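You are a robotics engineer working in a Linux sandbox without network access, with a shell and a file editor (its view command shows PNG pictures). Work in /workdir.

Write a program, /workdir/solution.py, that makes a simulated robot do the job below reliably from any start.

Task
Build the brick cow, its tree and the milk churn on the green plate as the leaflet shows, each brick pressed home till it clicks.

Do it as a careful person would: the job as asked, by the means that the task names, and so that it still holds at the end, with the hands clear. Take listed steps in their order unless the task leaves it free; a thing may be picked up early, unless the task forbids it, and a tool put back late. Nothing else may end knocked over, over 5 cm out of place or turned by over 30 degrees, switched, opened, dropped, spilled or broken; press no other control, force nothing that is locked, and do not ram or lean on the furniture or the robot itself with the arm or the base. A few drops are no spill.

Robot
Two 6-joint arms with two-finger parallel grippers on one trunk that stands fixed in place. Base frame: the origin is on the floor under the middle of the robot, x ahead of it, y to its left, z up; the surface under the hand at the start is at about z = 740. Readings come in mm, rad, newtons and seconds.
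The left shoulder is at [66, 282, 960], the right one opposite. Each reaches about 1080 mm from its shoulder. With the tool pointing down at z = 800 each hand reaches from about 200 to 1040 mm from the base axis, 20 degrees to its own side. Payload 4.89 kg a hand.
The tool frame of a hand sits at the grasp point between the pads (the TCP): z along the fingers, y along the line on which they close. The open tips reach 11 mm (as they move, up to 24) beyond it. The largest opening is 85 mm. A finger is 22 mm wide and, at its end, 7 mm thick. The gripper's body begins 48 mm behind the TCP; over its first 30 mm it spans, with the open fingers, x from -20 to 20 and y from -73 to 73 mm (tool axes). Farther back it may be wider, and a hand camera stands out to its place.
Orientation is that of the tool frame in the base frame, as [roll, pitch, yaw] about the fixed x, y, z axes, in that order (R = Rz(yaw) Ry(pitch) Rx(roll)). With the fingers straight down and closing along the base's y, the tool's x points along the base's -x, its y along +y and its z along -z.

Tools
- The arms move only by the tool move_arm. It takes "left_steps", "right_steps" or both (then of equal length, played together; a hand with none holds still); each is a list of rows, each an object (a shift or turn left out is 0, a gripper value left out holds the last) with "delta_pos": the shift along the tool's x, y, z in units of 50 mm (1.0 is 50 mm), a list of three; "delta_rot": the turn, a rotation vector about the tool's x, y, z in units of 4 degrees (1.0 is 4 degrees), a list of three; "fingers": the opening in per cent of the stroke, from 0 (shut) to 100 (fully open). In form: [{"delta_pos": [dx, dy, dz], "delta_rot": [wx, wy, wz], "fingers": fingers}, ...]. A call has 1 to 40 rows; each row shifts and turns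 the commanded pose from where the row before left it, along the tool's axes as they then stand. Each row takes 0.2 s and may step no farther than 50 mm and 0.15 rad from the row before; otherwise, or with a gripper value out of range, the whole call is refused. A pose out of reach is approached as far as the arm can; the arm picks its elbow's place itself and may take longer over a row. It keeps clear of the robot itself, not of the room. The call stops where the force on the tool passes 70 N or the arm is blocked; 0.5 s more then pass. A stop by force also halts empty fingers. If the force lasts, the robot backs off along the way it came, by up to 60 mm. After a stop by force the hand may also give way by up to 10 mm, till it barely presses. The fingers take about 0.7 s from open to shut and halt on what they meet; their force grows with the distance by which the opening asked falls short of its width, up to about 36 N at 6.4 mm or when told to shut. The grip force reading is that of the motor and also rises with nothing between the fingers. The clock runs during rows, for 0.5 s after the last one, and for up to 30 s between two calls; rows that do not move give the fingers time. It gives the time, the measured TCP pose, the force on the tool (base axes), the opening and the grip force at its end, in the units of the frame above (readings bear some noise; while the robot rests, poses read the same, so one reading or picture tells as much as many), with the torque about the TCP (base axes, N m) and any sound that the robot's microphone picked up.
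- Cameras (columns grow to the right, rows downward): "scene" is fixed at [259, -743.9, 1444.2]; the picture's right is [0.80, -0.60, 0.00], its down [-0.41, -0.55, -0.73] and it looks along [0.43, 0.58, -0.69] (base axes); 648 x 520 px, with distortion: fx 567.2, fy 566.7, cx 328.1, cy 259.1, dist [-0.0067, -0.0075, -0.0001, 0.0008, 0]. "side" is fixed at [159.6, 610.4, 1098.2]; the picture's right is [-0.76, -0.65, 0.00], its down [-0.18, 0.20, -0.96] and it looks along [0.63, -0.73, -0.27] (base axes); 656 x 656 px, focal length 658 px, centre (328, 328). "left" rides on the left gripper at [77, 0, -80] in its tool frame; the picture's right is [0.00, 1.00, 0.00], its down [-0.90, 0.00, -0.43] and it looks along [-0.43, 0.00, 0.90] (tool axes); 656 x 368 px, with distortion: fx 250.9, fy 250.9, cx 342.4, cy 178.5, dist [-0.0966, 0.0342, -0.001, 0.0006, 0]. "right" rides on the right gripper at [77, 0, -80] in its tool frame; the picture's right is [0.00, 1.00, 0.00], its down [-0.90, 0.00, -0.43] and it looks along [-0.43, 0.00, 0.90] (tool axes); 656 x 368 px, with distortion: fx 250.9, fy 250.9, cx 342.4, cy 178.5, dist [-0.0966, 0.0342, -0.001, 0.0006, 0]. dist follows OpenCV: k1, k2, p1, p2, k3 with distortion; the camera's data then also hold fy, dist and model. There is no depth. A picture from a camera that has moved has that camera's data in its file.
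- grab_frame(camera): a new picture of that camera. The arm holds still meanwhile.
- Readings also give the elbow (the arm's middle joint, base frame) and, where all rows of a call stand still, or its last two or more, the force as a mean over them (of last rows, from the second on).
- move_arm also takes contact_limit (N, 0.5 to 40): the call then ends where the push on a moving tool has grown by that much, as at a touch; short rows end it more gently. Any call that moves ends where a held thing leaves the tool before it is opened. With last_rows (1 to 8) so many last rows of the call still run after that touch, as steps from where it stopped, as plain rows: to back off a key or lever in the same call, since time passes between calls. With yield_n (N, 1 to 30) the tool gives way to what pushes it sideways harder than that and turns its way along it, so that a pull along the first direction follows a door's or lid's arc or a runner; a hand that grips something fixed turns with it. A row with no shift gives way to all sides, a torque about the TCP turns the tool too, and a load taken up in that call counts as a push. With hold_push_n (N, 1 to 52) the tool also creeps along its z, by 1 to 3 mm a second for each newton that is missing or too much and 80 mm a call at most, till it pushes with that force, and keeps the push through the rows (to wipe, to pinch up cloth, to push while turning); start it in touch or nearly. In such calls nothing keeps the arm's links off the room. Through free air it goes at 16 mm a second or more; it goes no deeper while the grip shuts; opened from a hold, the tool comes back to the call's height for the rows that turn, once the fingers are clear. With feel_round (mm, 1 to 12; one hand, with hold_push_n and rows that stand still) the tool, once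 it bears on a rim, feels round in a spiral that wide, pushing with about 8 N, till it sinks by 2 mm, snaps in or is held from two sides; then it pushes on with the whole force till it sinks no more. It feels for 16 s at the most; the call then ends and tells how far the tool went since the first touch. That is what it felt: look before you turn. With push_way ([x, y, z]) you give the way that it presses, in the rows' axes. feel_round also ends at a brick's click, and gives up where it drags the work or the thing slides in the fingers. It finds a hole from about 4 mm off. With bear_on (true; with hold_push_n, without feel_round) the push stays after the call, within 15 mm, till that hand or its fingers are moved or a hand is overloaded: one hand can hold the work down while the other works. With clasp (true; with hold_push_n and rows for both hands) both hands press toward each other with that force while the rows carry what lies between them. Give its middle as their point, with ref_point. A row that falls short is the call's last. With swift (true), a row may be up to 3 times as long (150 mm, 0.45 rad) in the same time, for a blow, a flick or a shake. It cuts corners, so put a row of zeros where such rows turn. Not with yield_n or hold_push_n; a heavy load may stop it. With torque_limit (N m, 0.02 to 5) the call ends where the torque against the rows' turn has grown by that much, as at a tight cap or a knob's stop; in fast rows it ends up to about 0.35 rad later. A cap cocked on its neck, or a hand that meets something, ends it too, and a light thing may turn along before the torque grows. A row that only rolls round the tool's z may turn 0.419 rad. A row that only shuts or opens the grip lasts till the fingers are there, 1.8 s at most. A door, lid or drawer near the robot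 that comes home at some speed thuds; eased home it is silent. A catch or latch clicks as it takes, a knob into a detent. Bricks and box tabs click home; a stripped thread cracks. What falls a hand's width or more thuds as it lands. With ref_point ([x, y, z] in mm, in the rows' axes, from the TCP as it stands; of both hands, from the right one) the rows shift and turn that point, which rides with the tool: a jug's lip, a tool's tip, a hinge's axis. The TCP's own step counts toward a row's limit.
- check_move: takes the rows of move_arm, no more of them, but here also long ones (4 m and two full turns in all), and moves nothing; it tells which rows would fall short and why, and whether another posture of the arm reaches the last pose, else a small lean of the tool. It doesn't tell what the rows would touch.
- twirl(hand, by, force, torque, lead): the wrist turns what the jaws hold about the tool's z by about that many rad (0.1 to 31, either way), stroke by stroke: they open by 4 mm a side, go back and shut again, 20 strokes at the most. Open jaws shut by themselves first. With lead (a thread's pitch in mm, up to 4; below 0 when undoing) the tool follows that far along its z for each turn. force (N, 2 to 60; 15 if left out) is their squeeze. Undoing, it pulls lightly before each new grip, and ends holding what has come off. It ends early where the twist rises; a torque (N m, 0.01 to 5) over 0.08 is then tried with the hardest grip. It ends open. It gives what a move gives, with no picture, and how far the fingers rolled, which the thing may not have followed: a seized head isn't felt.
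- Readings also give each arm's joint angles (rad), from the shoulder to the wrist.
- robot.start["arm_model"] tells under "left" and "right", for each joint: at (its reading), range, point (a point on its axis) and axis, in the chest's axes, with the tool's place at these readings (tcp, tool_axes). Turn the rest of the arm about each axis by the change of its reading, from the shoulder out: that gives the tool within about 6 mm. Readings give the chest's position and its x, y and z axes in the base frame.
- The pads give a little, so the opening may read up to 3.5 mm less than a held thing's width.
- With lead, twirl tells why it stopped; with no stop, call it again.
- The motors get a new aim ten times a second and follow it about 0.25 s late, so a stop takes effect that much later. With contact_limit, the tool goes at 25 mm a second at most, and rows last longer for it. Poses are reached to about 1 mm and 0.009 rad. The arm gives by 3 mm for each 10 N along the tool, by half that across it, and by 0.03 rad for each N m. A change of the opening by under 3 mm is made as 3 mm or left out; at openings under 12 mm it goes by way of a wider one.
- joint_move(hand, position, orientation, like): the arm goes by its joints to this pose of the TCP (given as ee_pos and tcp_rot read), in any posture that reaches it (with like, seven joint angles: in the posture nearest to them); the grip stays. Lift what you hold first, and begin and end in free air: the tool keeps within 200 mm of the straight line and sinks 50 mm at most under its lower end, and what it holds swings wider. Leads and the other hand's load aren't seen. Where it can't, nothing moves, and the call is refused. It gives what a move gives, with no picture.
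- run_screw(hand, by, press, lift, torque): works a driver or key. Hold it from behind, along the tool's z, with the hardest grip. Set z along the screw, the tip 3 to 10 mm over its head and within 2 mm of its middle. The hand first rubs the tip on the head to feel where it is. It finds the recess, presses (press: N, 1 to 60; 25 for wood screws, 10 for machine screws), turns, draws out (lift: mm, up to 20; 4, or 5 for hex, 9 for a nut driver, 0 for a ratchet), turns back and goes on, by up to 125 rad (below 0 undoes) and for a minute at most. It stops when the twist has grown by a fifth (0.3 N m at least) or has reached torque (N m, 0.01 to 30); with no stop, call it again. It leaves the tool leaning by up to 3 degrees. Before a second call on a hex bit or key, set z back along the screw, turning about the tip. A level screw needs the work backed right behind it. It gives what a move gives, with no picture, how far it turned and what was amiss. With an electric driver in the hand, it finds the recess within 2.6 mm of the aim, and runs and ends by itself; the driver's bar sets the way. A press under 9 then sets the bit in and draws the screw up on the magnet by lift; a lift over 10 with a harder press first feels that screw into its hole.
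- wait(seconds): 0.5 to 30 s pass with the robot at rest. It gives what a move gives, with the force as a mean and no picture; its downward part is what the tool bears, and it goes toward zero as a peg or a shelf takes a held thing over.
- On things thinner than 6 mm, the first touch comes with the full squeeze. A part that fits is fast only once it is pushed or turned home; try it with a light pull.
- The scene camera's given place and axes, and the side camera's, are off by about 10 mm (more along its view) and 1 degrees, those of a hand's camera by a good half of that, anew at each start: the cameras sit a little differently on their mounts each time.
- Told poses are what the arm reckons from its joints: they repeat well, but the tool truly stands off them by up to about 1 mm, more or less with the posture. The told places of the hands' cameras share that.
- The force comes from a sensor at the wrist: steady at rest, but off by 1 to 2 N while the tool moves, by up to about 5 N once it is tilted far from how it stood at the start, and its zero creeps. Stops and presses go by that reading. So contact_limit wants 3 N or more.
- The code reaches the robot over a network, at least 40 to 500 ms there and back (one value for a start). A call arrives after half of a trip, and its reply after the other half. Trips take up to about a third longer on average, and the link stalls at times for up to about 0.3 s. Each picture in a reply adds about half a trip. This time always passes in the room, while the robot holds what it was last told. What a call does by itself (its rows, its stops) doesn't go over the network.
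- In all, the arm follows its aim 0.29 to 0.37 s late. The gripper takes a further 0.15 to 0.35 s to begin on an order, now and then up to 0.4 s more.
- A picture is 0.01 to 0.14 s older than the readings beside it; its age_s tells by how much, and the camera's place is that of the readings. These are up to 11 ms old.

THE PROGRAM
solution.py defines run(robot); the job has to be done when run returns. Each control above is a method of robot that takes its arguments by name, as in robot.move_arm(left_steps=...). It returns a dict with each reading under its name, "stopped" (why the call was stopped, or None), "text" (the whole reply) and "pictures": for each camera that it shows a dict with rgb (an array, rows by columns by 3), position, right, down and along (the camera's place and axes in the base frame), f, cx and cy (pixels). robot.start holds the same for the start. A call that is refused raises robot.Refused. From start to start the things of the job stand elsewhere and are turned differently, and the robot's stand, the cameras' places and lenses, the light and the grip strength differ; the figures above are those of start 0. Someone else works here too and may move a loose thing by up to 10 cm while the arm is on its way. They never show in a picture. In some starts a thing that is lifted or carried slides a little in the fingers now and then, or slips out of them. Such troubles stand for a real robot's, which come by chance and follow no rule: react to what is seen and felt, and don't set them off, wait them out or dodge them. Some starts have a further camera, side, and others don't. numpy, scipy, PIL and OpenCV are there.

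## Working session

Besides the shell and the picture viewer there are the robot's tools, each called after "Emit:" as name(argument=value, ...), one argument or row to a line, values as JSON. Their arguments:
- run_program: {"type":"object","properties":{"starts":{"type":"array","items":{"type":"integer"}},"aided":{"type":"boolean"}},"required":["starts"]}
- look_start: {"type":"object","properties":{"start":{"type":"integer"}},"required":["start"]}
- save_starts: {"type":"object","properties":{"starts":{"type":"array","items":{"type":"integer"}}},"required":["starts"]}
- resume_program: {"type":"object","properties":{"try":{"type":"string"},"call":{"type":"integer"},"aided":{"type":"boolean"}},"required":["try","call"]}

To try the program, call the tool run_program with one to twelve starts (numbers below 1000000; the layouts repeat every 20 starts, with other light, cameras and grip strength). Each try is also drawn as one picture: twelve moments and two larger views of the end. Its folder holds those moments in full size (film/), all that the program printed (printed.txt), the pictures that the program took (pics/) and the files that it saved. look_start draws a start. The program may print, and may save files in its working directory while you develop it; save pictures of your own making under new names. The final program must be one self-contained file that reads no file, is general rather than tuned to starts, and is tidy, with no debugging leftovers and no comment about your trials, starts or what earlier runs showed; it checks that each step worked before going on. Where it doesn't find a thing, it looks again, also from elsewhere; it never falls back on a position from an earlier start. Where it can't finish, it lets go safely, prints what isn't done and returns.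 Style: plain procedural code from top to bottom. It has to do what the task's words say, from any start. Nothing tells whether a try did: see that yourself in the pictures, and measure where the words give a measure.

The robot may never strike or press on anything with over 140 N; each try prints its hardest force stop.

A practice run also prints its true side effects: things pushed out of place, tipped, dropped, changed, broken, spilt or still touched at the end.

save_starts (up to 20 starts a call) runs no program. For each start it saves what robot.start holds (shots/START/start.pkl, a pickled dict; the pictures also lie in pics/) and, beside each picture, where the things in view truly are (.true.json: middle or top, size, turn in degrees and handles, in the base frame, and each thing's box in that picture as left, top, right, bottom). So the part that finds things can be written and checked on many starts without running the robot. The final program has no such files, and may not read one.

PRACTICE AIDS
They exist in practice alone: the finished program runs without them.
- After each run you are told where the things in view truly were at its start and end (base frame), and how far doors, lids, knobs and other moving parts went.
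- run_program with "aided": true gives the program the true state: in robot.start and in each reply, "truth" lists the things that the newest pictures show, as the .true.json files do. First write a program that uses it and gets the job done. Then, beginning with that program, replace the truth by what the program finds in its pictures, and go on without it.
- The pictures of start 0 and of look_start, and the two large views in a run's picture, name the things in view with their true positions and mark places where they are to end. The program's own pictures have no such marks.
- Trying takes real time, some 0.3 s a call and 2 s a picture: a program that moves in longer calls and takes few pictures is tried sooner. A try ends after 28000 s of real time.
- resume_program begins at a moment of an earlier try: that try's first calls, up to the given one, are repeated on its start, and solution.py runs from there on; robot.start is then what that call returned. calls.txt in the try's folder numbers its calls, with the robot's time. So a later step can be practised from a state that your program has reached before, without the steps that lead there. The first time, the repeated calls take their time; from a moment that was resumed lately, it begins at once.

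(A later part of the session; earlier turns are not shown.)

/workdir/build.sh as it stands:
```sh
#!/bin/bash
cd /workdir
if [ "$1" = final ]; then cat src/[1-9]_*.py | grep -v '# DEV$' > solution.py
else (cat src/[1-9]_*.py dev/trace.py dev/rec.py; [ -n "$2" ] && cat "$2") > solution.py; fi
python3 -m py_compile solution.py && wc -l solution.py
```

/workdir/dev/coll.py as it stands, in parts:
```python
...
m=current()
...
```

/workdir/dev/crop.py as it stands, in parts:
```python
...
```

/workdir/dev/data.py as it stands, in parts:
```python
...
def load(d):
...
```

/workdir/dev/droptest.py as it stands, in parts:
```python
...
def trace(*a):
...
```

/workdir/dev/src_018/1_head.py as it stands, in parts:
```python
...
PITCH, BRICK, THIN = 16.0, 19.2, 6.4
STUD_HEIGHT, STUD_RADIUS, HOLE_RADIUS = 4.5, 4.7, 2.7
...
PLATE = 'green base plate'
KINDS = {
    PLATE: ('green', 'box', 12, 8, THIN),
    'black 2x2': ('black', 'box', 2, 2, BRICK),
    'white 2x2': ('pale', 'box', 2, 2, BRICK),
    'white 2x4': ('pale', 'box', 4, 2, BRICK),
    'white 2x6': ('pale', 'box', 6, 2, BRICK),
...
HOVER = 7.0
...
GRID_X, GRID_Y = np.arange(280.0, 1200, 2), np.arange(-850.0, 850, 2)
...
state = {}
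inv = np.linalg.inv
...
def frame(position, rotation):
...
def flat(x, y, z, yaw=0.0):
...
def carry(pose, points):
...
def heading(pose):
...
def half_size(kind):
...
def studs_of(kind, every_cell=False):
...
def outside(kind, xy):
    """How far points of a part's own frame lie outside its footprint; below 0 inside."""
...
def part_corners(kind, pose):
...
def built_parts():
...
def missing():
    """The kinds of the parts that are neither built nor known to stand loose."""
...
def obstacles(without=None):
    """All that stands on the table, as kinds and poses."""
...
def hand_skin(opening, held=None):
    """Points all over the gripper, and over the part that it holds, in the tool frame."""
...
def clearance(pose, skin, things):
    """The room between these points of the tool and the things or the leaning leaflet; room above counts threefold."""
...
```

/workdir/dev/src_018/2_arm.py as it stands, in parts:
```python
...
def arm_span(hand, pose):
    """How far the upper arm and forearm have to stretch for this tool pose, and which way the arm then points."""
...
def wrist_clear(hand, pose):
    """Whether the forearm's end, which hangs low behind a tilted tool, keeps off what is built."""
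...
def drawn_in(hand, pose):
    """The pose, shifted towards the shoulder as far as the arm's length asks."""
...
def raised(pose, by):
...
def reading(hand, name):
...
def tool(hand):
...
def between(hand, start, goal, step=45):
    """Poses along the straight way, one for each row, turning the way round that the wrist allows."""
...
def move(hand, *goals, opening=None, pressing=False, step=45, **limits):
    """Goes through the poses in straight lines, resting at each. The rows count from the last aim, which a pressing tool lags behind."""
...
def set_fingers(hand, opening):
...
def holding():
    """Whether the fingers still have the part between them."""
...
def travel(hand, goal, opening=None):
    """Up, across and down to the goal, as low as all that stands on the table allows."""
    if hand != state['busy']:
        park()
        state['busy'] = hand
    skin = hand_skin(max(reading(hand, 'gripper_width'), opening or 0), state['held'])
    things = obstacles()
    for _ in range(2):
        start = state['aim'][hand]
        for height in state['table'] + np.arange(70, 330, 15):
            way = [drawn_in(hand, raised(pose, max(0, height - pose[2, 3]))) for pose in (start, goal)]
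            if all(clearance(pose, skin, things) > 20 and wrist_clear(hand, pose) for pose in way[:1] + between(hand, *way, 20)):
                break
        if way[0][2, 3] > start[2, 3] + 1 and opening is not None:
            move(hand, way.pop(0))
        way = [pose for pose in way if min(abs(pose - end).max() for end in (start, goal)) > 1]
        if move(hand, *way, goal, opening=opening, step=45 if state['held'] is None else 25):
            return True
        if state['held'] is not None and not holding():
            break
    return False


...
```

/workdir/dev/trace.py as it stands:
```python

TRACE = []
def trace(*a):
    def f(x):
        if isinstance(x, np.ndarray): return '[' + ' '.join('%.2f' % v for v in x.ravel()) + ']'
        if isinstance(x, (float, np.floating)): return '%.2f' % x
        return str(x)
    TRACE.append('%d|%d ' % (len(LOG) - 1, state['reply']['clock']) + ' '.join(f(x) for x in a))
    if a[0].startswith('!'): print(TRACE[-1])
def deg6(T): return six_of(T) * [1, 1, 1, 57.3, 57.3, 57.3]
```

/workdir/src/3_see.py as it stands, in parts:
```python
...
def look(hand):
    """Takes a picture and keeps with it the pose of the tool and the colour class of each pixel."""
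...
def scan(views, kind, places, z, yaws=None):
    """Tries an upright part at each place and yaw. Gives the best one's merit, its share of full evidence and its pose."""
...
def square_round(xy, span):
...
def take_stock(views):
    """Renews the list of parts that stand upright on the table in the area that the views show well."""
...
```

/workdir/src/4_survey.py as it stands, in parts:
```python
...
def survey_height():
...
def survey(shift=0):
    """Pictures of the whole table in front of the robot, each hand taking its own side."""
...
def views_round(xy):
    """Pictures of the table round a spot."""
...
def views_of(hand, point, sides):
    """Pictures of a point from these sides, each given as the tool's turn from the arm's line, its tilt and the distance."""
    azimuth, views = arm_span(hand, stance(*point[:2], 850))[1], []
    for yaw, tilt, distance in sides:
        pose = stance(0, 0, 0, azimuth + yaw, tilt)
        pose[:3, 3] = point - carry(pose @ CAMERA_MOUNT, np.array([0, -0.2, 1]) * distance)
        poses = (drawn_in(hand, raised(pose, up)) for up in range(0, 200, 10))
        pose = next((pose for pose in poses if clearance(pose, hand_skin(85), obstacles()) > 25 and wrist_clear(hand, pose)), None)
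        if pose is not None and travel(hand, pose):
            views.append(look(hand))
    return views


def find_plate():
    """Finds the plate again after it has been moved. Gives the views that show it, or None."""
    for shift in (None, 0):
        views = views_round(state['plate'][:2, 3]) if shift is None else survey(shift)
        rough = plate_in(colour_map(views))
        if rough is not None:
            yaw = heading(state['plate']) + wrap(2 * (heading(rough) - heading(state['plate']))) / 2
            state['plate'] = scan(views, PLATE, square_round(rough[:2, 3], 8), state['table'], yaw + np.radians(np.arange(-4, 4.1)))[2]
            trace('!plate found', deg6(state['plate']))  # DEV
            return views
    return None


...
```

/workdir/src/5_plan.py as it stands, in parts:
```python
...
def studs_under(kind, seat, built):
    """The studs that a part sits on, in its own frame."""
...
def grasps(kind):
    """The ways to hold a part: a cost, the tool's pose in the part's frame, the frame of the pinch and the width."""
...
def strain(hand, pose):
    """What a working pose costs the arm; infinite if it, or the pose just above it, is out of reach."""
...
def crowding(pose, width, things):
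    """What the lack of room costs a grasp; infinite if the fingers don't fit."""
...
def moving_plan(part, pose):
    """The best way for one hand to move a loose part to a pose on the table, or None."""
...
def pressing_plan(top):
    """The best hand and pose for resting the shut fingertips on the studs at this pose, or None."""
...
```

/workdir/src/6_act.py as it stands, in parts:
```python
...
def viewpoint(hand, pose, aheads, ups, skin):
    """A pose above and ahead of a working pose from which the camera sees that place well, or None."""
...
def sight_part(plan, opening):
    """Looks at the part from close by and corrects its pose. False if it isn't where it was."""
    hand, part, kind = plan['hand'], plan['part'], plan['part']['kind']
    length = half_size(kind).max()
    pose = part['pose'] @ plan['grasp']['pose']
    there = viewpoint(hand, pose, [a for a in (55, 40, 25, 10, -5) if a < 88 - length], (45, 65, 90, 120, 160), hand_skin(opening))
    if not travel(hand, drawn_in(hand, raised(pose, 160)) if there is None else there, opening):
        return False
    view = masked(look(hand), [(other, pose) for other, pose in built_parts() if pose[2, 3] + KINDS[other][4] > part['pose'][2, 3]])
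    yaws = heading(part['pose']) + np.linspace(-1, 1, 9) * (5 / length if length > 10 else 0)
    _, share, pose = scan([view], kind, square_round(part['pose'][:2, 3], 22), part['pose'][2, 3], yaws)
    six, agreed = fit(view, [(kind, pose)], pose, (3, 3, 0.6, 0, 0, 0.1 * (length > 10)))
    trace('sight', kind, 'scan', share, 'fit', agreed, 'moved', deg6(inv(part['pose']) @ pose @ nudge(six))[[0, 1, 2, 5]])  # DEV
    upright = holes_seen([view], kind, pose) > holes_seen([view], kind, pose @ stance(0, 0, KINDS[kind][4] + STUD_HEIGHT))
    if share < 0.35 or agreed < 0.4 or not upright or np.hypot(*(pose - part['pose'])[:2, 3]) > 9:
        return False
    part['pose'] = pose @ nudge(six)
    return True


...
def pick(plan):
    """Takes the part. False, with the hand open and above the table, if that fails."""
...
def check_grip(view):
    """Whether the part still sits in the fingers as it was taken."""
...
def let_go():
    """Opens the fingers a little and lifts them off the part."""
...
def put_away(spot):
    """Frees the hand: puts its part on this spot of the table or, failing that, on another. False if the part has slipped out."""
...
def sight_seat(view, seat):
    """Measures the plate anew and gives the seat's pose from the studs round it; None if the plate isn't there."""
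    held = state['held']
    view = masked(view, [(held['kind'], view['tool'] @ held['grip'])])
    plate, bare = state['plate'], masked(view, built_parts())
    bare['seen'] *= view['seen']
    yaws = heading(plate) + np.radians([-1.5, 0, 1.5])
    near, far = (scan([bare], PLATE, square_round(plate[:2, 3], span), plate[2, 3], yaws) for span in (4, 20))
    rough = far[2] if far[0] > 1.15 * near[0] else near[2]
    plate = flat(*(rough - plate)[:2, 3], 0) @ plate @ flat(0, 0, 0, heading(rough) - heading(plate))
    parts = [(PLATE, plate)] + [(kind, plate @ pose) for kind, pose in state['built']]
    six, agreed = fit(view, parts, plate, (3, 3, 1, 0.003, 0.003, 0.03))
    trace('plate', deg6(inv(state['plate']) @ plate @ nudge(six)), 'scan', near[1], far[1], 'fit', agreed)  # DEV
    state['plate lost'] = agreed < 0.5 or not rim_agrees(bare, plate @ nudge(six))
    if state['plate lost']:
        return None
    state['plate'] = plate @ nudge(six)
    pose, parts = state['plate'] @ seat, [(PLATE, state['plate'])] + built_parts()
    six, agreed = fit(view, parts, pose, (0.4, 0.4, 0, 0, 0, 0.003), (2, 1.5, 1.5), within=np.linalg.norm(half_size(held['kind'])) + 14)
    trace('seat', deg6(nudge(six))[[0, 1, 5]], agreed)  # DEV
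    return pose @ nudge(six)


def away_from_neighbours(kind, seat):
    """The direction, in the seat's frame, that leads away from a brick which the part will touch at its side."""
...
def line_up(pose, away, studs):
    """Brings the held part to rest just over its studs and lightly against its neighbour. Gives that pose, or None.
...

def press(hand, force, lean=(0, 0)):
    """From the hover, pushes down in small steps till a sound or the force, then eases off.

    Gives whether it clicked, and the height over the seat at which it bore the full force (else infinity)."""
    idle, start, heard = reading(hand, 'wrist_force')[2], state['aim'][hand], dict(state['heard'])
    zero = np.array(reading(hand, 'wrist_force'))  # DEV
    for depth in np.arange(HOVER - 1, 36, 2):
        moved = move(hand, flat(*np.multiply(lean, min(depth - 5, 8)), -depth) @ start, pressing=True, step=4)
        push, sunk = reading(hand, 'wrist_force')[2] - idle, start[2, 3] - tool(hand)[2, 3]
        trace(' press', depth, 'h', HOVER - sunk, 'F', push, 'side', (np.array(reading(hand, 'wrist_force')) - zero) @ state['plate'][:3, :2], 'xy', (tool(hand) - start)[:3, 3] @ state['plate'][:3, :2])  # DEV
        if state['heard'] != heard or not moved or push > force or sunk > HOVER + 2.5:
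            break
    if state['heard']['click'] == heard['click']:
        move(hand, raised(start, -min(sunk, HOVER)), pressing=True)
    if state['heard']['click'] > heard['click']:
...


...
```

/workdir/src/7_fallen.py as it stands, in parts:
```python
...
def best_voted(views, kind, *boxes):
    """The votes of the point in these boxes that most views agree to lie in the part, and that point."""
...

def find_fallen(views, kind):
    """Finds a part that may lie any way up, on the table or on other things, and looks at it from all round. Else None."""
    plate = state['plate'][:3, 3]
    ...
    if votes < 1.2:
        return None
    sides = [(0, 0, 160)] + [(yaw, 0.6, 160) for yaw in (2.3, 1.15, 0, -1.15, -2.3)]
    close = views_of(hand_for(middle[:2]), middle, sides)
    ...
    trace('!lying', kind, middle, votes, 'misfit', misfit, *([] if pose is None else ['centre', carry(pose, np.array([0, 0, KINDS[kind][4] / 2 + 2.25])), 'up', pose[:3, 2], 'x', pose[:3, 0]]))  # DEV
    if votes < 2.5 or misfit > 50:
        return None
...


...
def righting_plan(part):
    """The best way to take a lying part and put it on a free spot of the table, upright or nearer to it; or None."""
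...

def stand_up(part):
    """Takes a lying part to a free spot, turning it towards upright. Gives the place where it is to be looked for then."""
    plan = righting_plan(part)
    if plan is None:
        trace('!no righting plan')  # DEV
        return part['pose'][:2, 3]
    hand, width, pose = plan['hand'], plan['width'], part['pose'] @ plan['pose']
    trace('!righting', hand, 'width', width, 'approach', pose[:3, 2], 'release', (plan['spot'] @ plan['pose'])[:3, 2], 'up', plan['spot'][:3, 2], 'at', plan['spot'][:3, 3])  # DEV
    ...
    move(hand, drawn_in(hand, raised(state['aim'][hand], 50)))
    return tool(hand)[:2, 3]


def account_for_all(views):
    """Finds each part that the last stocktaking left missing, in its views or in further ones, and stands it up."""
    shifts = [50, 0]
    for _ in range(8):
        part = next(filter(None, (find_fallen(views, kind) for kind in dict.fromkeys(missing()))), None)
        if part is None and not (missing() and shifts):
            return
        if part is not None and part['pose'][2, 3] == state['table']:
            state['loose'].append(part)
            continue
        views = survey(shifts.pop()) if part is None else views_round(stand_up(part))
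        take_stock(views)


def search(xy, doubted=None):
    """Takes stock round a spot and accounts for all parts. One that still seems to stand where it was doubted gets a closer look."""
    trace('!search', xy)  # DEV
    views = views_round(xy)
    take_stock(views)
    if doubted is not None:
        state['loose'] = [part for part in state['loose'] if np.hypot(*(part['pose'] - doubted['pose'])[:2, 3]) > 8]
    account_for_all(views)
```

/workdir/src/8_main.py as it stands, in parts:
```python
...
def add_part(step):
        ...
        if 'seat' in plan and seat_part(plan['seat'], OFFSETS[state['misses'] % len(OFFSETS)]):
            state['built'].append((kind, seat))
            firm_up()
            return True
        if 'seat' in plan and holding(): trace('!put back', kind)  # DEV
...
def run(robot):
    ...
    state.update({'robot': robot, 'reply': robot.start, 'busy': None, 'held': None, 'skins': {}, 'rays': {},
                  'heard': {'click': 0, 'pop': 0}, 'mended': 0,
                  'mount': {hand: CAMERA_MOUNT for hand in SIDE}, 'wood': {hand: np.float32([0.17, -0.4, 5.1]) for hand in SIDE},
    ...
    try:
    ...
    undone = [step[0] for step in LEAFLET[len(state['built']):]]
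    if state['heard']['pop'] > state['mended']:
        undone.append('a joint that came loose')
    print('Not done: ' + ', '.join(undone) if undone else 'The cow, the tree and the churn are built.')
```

View /tmp/a.png

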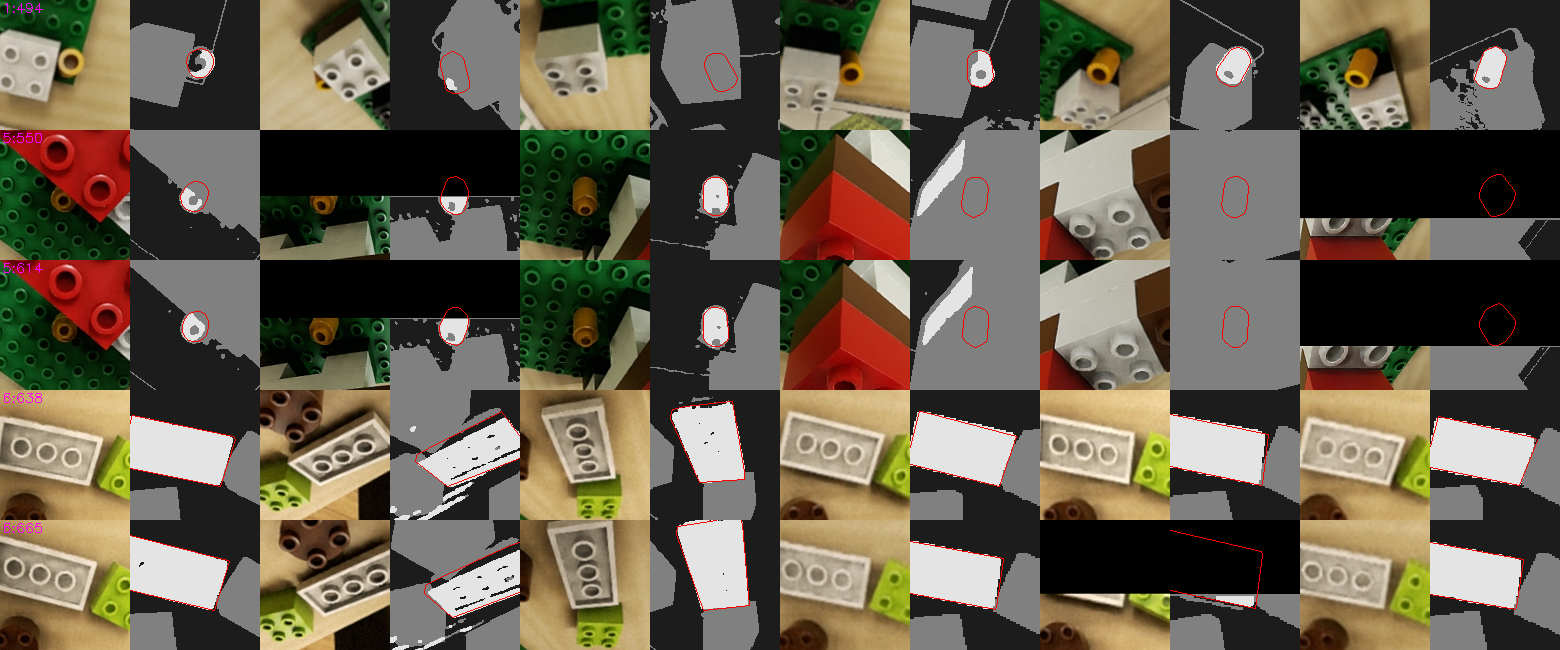

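```bash
cd /workdir && cat > /tmp/s.py <<'E'
import sys,pickle,glob;sys.path.insert(0,'/workdir/dev')
from coll import *
from scipy.spatial.transform import Rotation as R
def T(r,h): return m.frame(r[h+'_ee_pos'],R.from_euler('xyz',r[h+'_tcp_rot']))
L=pickle.load(open('runs/019_start6/log.pkl','rb'))
for i in (629,631,633): print(i,round(m.arm_span('right',T(L[i][2],'right'))[0]),L[i][2]['right_joint angles'])
L=pickle.load(open('runs/019_start1/log.pkl','rb'))
for i in (493,495,496,497): print(i,round(m.arm_span('right',T(L[i][2],'right'))[0]),L[i][2]['right_ee_pos'],np.round(T(L[i][2],'right')[:3,2],2),L[i][2]['right_joint angles'],len(L[i][1].get('right_steps',[])))
print([ (j['range']) for j in L[0][2]['arm_model']['right']['joints']] if 'joints' in L[0][2]['arm_model']['right'] else L[0][2]['arm_model']['right'])
mins=[]
for p in glob.glob('runs/01[679]*/log.pkl'):
    L=pickle.load(open(p,'rb'))
    mins.append(round(min(m.arm_span(l[1]['camera'],T(l[2],l[1]['camera']))[0] for l in L[52:82] if l[0]=='grab_frame')))
print(sorted(mins)[:10])
E
python3 /tmp/s.py; grep -c missed runs/019*/trace.txt;  python3 dev/crop.py 100,0,560,368,1.1,3 019_start6:677 679 681 683 685 687
```

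```text
629 378 [-0.234, 0.241, 0.0, 2.183, 1.908, 1.244, -2.637]
631 187 [-0.456, 0.003, 0.0, 2.688, 2.662, 0.97, -1.621]
633 148 [-0.433, 0.035, 0.0, 2.786, 2.985, 0.993, -1.278]
493 802 [805.3, -194.7, 845.6] [-0.33 -0.46 -0.82] [0.237, 1.223, 0.0, 0.38, 1.129, 1.953, 2.51] 10
495 817 [829.4, -161.7, 851.4] [-0.34 -0.21 -0.92] [0.201, 1.351, 0.0, 0.07, 1.037, 1.714, -0.337] 31
496 817 [819.3, -161.5, 851.5] [-0.32 -0.36 -0.88] [0.244, 1.384, 0.0, 0.019, 0.977, 1.854, -0.538] 11
497 804 [795.9, -167.2, 901.7] [-0.32 -0.37 -0.88] [0.244, 1.154, 0.0, 0.361, 1.089, 1.854, -0.536] 3
{'at': [-0.12008, -0.1035, 0.0, 1.88251, 1.78024, 1.5694, -0.11956], 'range': [[-2.96706, 2.96706], [-1.65806, 1.95477], [0.0, 0.0], [0.03491, 2.86234], [-1.15192, 4.76475], [-2.96706, 2.96706], [-3.05433, 3.05433]], 'point': [[60.0, -420.0, 0.0], [76.5, -283.0, 0.0], [76.5, -283.0, 0.0], [17.3, -407.8, 422.7], [398.0, -453.7, 341.7], [413.2, -327.6, 341.7], [512.6, -339.5, 241.8]], 'axis': [[0.0, 0.0, 1.0], [0.1197, 0.9928, 0.0], [0.0, 0.0, 0.0], [0.1197, 0.9928, 0.0], [-0.1197, -0.9928, 0.0], [-0.9928, 0.1197, -0.0011], [0.0013, 0.0012, -1.0]], 'slides': [False, False, False, False, False, False, False], 'tcp': [512.8, -339.3, 99.7], 'tool_axes': [[-1.0, 0.0005, -0.0013], [0.0005, 1.0, 0.0012], [0.0013, 0.0012, -1.0]]}
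runs/019_start1/trace.txt:2
runs/019_start11/trace.txt:0
runs/019_start13/trace.txt:1
runs/019_start14/trace.txt:3
runs/019_start4/trace.txt:0
runs/019_start5/trace.txt:0
runs/019_start6/trace.txt:14
runs/019_start9/trace.txt:0Traceback (most recent call last):
  File "/tmp/s.py", line 13, in <module>
    mins.append(round(min(m.arm_span(l[1]['camera'],T(l[2],l[1]['camera']))[0] for l in L[52:82] if l[0]=='grab_frame')))
                      ~~~^^^^^^^^^^^^^^^^^^^^^^^^^^^^^^^^^^^^^^^^^^^^^^^^^^^^^^^^^^^^^^^^^^^^^^^^^^^^^^^^^^^^^^^^^^^^^^
  File "/tmp/s.py", line 13, in <genexpr>
    mins.append(round(min(m.arm_span(l[1]['camera'],T(l[2],l[1]['camera']))[0] for l in L[52:82] if l[0]=='grab_frame')))
                                                    ~^^^^^^^^^^^^^^^^^^^^^
  File "/tmp/s.py", line 4, in T
    def T(r,h): return m.frame(r[h+'_ee_pos'],R.from_euler('xyz',r[h+'_tcp_rot']))
                               ~^^^^^^^^^^^^^
KeyError: 'left_ee_pos'
```

View /tmp/crop.png

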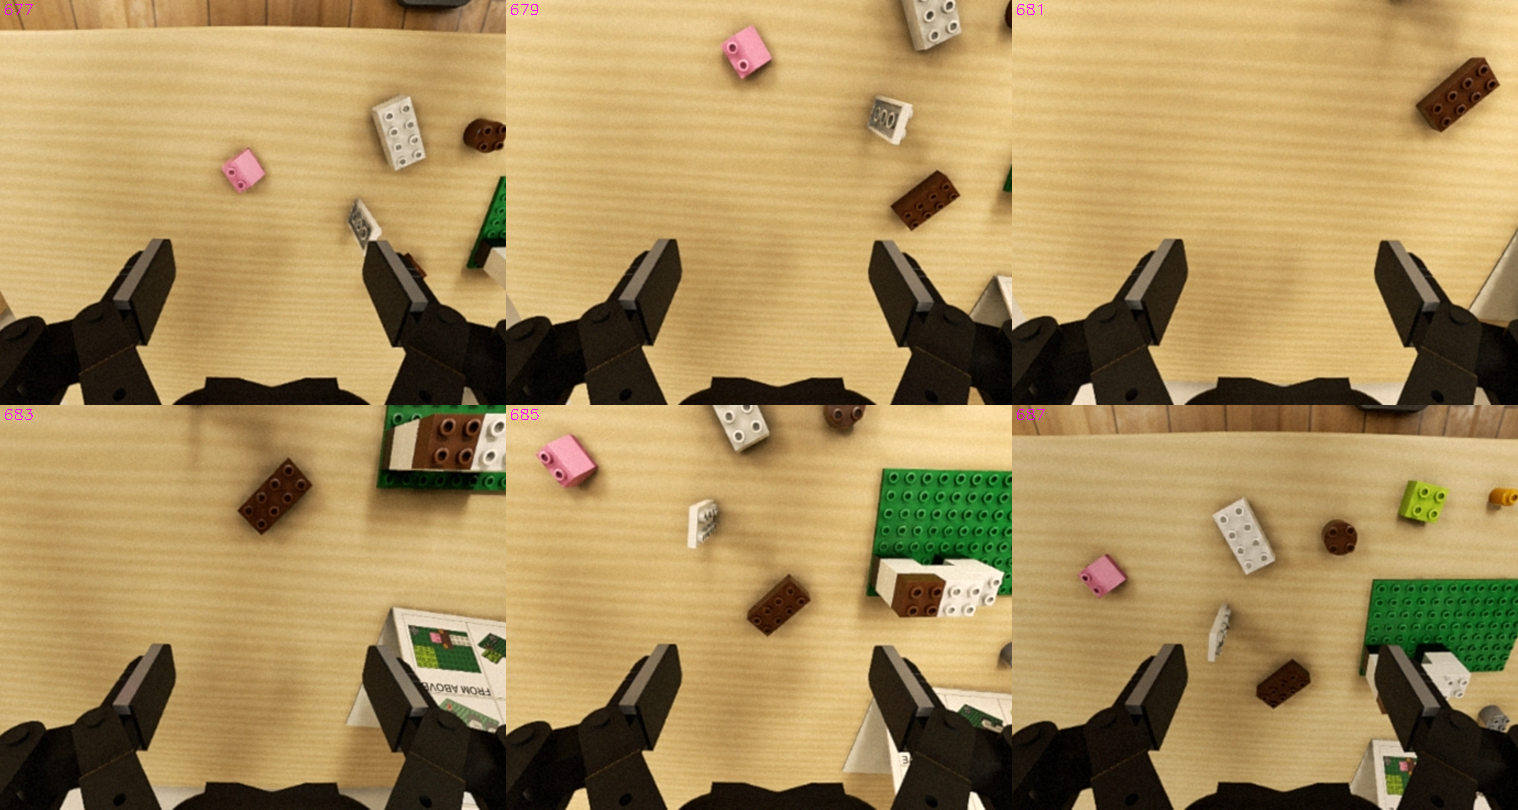

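```bash
cd /workdir && python3 - <<'E'
def sub(p,a,b,n=1):
    s=open(p).read();assert s.count(a)>=1,(p,a);open(p,'w').write(s.replace(a,b))
def cut(p,a,b,new):
    s=open(p).read();i=s.index(a);j=s.index(b,i) if b else len(s);open(p,'w').write(s[:i]+new+s[j:])
p='src/6_act.py'
sub(p,'''    near, far = (scan([bare], PLATE, square_round(plate[:2, 3], span), plate[2, 3], yaws) for span in (4, 20))
    rough = far[2] if far[0] > 1.15 * near[0] else near[2]
''','''    _, share, rough = scan([bare], PLATE, square_round(plate[:2, 3], 4), plate[2, 3], yaws)
''')
sub(p,"'scan', near[1], far[1], 'fit'","'scan', share, 'fit'")
cut(p,'def press(',None,'''def unseated():
    """How many of the parts that count as built have not clicked, or have popped off since."""
    return len(state['built']) - state['heard']['click'] + state['heard']['pop']


def press(hand, force, lean=(0, 0)):
    """From the hover, pushes down in small steps till a sound or the force, then eases off.

    Gives the height over the seat at which it bore the full force, else infinity."""
    idle, start, heard = reading(hand, 'wrist_force')[2], state['aim'][hand], dict(state['heard'])
    zero = np.array(reading(hand, 'wrist_force'))  # DEV
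    for depth in np.arange(HOVER - 1, 36, 2):
        moved = move(hand, flat(*np.multiply(lean, min(depth - 5, 8)), -depth) @ start, pressing=True, step=4)
        push, sunk = reading(hand, 'wrist_force')[2] - idle, start[2, 3] - tool(hand)[2, 3]
        trace(' press', depth, 'h', HOVER - sunk, 'F', push, 'side', (np.array(reading(hand, 'wrist_force')) - zero) @ state['plate'][:3, :2], 'xy', (tool(hand) - start)[:3, 3] @ state['plate'][:3, :2])  # DEV
        if state['heard'] != heard or not moved or push > force or sunk > HOVER + 2.5:
            break
    if state['heard']['click'] == heard['click']:
        move(hand, raised(start, -min(sunk, HOVER)), pressing=True)
    if state['heard']['click'] > heard['click']:
        move(hand, raised(start, -max(sunk - 0.3, HOVER - 1)), pressing=True)
    return HOVER - sunk if push > force else np.inf


def push_down(top, force, lean=(0, 0)):
    """Presses on the studs at this pose with the shut fingertips. Gives what press gives."""
    plan = pressing_plan(top)
    if plan is None:
        return np.inf
    hand = plan['hand']
    set_fingers(hand, 0)
    if not (travel(hand, raised(plan['pose'], HOVER + 6)) and move(hand, raised(plan['pose'], HOVER))):
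        return np.inf
    height = press(hand, force, lean)
    move(hand, drawn_in(hand, raised(plan['pose'], HOVER + 15)))
    return height


def firm_up():
    """After a pop, presses on top of each stack, the newest first, till as many joints have clicked as there are parts."""
    feet = [pose for _, pose in built_parts() if pose[2, 3] < state['plate'][2, 3] + BRICK]
    for foot in feet[::-1] * 2:
        if state['heard']['pop'] and unseated() > 0:
            level = max(pose[2, 3] + KINDS[kind][4] for kind, pose in built_parts() if outside(kind, (inv(pose) @ foot)[:2, 3]) < 0)
            push_down(raised(foot, level + STUD_HEIGHT - foot[2, 3]), 30)
            trace('!firm up', state['heard'], unseated())  # DEV


def seat_part(seat, offset):
    """Carries the held part to its seat and presses it home, aiming off by the offset. True once it is home.

    A part that may have entered is never lifted, as the plate would come with it: it is pressed again from above.
    The nose juts out beyond the legs, so its press leans towards them."""
    held = state['held']
    hand, kind = held['hand'], held['kind']
    studs, pose = studs_under(kind, seat, state['built']), state['plate'] @ seat @ inv(held['grip'])
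    there = viewpoint(hand, pose, (40, 25, 10, -5), (30, 45, 70, 100, 130), hand_skin(held['width'], held))
    if not (travel(hand, drawn_in(hand, raised(pose, 130)) if there is None else there) and holding()):
        return False
    view, away = look(hand), away_from_neighbours(kind, seat)
    pose = sight_seat(view, seat) if check_grip(view) else None
    if pose is not None:
        pose = line_up(pose @ flat(*held['pinch'][:2, :2] @ offset, 0), away, studs)
    if pose is None:
        return False
    lean = -0.2 * pose[:2, :2] @ away * (KINDS[kind][1] == 'slope')
    heard, before = dict(state['heard']), unseated()
    press(hand, 6 + 2.8 * len(studs), lean)
    if state['heard'] == heard and len(studs) == 1:
        trace('!no click', kind)  # DEV
        state['misses'] += 1
        return False
    let_go()
    state['built'].append((kind, seat))
    top = pose @ flat(*np.minimum(studs.mean(0)[:2], studs_of(kind).max(0)), KINDS[kind][4] + STUD_HEIGHT)
    for force in 3.2 * len(studs) + np.array([12, 24]):
        firm_up()
        if unseated() <= before:
            return True
        trace('!no click', kind)  # DEV
        height = push_down(top, force, lean)
        if 2.3 < height < np.inf:
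            break
    if unseated() <= before or height <= 2.3:
        return True
    trace('!no click from above', kind)  # DEV
    state['misses'] += 1
    state['built'].pop()
    state['loose'].append({'kind': kind, 'pose': raised(pose, STUD_HEIGHT)})
    return False
''')
p='src/8_main.py'
sub(p,'''            state['built'].append((kind, seat))
            firm_up()
''','')
sub(p," 'mended': 0,","")
sub(p,"if state['heard']['pop'] > state['mended']:\n        undone.append('a joint that came loose')","if unseated() > 0:\n        undone.append('a joint that has not clicked home')")
p='src/4_survey.py'
sub(p,"square_round(rough[:2, 3], 8)","square_round(rough[:2, 3], 20)")
sub(p,"        if pose is not None and travel(hand, pose):","        if pose is not None and arm_span(hand, pose)[0] > 200 and travel(hand, pose):")
p='src/2_arm.py'
sub(p,'''            if all(clearance(pose, skin, things) > 20 and wrist_clear(hand, pose) for pose in way[:1] + between(hand, *way, 20)):
                break
''','''            farthest = max(between(hand, *way), key=lambda pose: arm_span(hand, pose)[0])
            if arm_span(hand, farthest)[0] > 810:
                way.insert(1, drawn_in(hand, farthest))
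            poses = way[:1] + [pose for leg in zip(way, way[1:]) for pose in between(hand, *leg, 20)]
            if all(clearance(pose, skin, things) > 20 and wrist_clear(hand, pose) for pose in poses):
                break
''')
p='src/7_fallen.py'
cut(p,'def find_fallen','    sides = [','''def find_fallen(views, kind, hint):
    """Finds a part that may lie any way up, on the table or on other things, and looks at it from all round. Else None.

    Where the views don't show it clearly, it is sought at the hint."""
    plate = state['plate'][:3, 3]
    votes, middle = best_voted(views, kind, ((0, GRID_Y[0], 0), (GRID_X[-1], GRID_Y[-1], plate[2] + 40)),
                               (plate - 130, (*plate[:2] + 130, survey_height() - 50)))
    trace('!voted', kind, middle, votes)  # DEV
    middle = middle if votes > 1 else hint
    if middle is None:
        return None
''')
sub(p,"votes < 2.5 or misfit","votes < 1 or misfit")
cut(p,'def stand_up','    hand, width, pose','''def stand_up(part):
    """Takes a lying part to a free spot, turning it towards upright. Gives the point where its middle should then be."""
    plan, middle = righting_plan(part), np.array([0, 0, KINDS[part['kind']][4] / 2])
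    if plan is None:
        trace('!no righting plan')  # DEV
        return carry(part['pose'], middle)
''')
sub(p,'''    return tool(hand)[:2, 3]


def account''','''    return carry(min(part['pose'], plan['spot'], key=lambda place: np.hypot(*(place - tool(hand))[:2, 3])), middle)


def account''')
cut(p,'def account_for_all','def search','''def account_for_all(views):
    """Finds each part that the last stocktaking left missing, in its views or in further ones, and stands it up."""
    shifts, hints = [50, 0], {}
    for _ in range(10):
        part = next(filter(None, (find_fallen(views, kind, hints.pop(kind, None)) for kind in dict.fromkeys(missing()))), None)
        if part is None and not (missing() and shifts):
            return
        if part is None:
            views = survey(shifts.pop())
        elif part['pose'][2, 3] == state['table']:
            state['loose'].append(part)
            continue
        else:
            hints[part['kind']] = stand_up(part)
            if outside(PLATE, (inv(state['plate']) @ part['pose'])[:2, 3]) < 50:
                find_plate()
            views = views_round(hints[part['kind']][:2])
        take_stock(views)


''')
E
sed -n '/^def add_part/,/^def build/p' src/8_main.py | grep -v DEV; grep -c missed runs/01[67]*/trace.txt | grep -v ":0"
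```

```text
def add_part(step):
    """Does one step of the leaflet. True once its part is home."""
    kind, seat = step[0], seat_of(step)
    state['misses'] = 0
    for _ in range(14):
        plan = plan_step(kind, seat)
        if plan is None:
            views = survey()
            take_stock(views)
            account_for_all(views)
            plan = plan_step(kind, seat)
        if plan is None:
            return False
        origin = plan['part']['pose']
        if not pick(plan):
            search(origin[:2, 3], plan['part'])
            continue
        if 'seat' in plan and seat_part(plan['seat'], OFFSETS[state['misses'] % len(OFFSETS)]):
            return True
        if state['held'] is not None and not put_away(plan.get('spot', origin if origin[2, 3] < state['table'] + 3 else None)):
            search(tool(plan['hand'])[:2, 3])
        if state.pop('plate lost', False):
            views = find_plate()
            if views is None:
                return False
            take_stock(views)
            account_for_all(views)
    return False


def build():
```

```bash
cd /workdir && cat > dev/faults.py <<'E'

# ---------------------------------------------------------------- dev: fault injection
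_add, _press, _line_up = add_part, press, line_up
RNG = np.random.default_rng(0)
FAULT = {}
def drag_plate():
    kind, pose = built_parts()[-1]
    for _ in range(200):
        D = flat(*RNG.uniform(-60, 60, 2), 0, RNG.uniform(-0.2, 0.2))
        new = state['plate'] @ D
        if np.hypot(*D[:2, 3]) < 12: continue
        ok = all(outside(PLATE, carry(inv(state['plate'] @ flat(*t * D[:2, 3], 0, t * heading(D))), part_corners(p['kind'], p['pose']))).min() > 6 for p in state['loose'] for t in (0.5, 1))
        if ok and part_corners(PLATE, new)[:, 0].max() < state['foot'].min() - 15 and part_corners(PLATE, new)[:, 0].min() > 440: break
    else:
        trace('!FAULT no room to drag'); return
    hand = state['busy']; g = grasps(kind)
    g = min(g, key=lambda w: w['cost'] + strain(hand, pose @ w['pose']) + crowding(pose @ w['pose'], w['width'], [t for t in obstacles() if abs(t[1] - pose).max() > 1e-6]))
    at = pose @ g['pose']
    set_fingers(hand, g['width'] + 10); travel(hand, raised(at, 35)); move(hand, raised(at, 2), step=8); set_fingers(hand, 0)
    to = new @ inv(state['plate']) @ raised(at, 2)
    move(hand, to, step=4); set_fingers(hand, g['width'] + 10); move(hand, raised(to, 40))
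    trace('!FAULT dragged plate to', deg6(new))
def crowd(kind):
    part = next(p for p in state['loose'] if p['kind'] == kind)
    for other in [p for p in state['loose'] if p['kind'] in ('lime 2x2', 'red 2x3', 'brown 2x4')]:
        for s in (1, -1):
            spot = part['pose'] @ flat(0, s * (16 + 5 + half_size(other['kind'])[0]), 0, np.pi / 2)
            if not all(outside(k, carry(inv(p), part_corners(other['kind'], spot))).min() > 4 for k, p in obstacles(other)): continue
            plan = moving_plan(other, spot)
            if plan is not None and pick(plan):
                put_away(spot); trace('!FAULT crowded', kind, other['kind']); return
    trace('!FAULT no crowding')
def add_part(step):
    global RNG
    n = len(state['built'])
    if n == 0:
        RNG = np.random.default_rng(int(state['plate'][0, 3] * 100))
        FAULT.update(drag=RNG.choice([1, 5, 6, 11]), miss=set(RNG.choice(20, 3)))
    if n == FAULT['drag']: drag_plate()
    if n == 4: crowd(step[0])
    return _add(step)
def line_up(pose, away, studs):
    n = len(state['built'])
    if n in FAULT['miss'] and not away.any():
        FAULT['miss'].discard(n); a = RNG.uniform(0, 6.3); r = RNG.uniform(1, 2.5)
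        pose = pose @ flat(r * np.cos(a), r * np.sin(a), 0); trace('!FAULT aim off', r)
    return _line_up(pose, away, studs)
def press(hand, force, lean=(0, 0)):
    if np.any(lean) and not FAULT.get('leaned'):
        FAULT['leaned'] = True; lean = -0.7 * lean; trace('!FAULT wrong lean')
    return _press(hand, force, lean)
E
./build.sh dev dev/faults.py
```

```text
1696 solution.py
```

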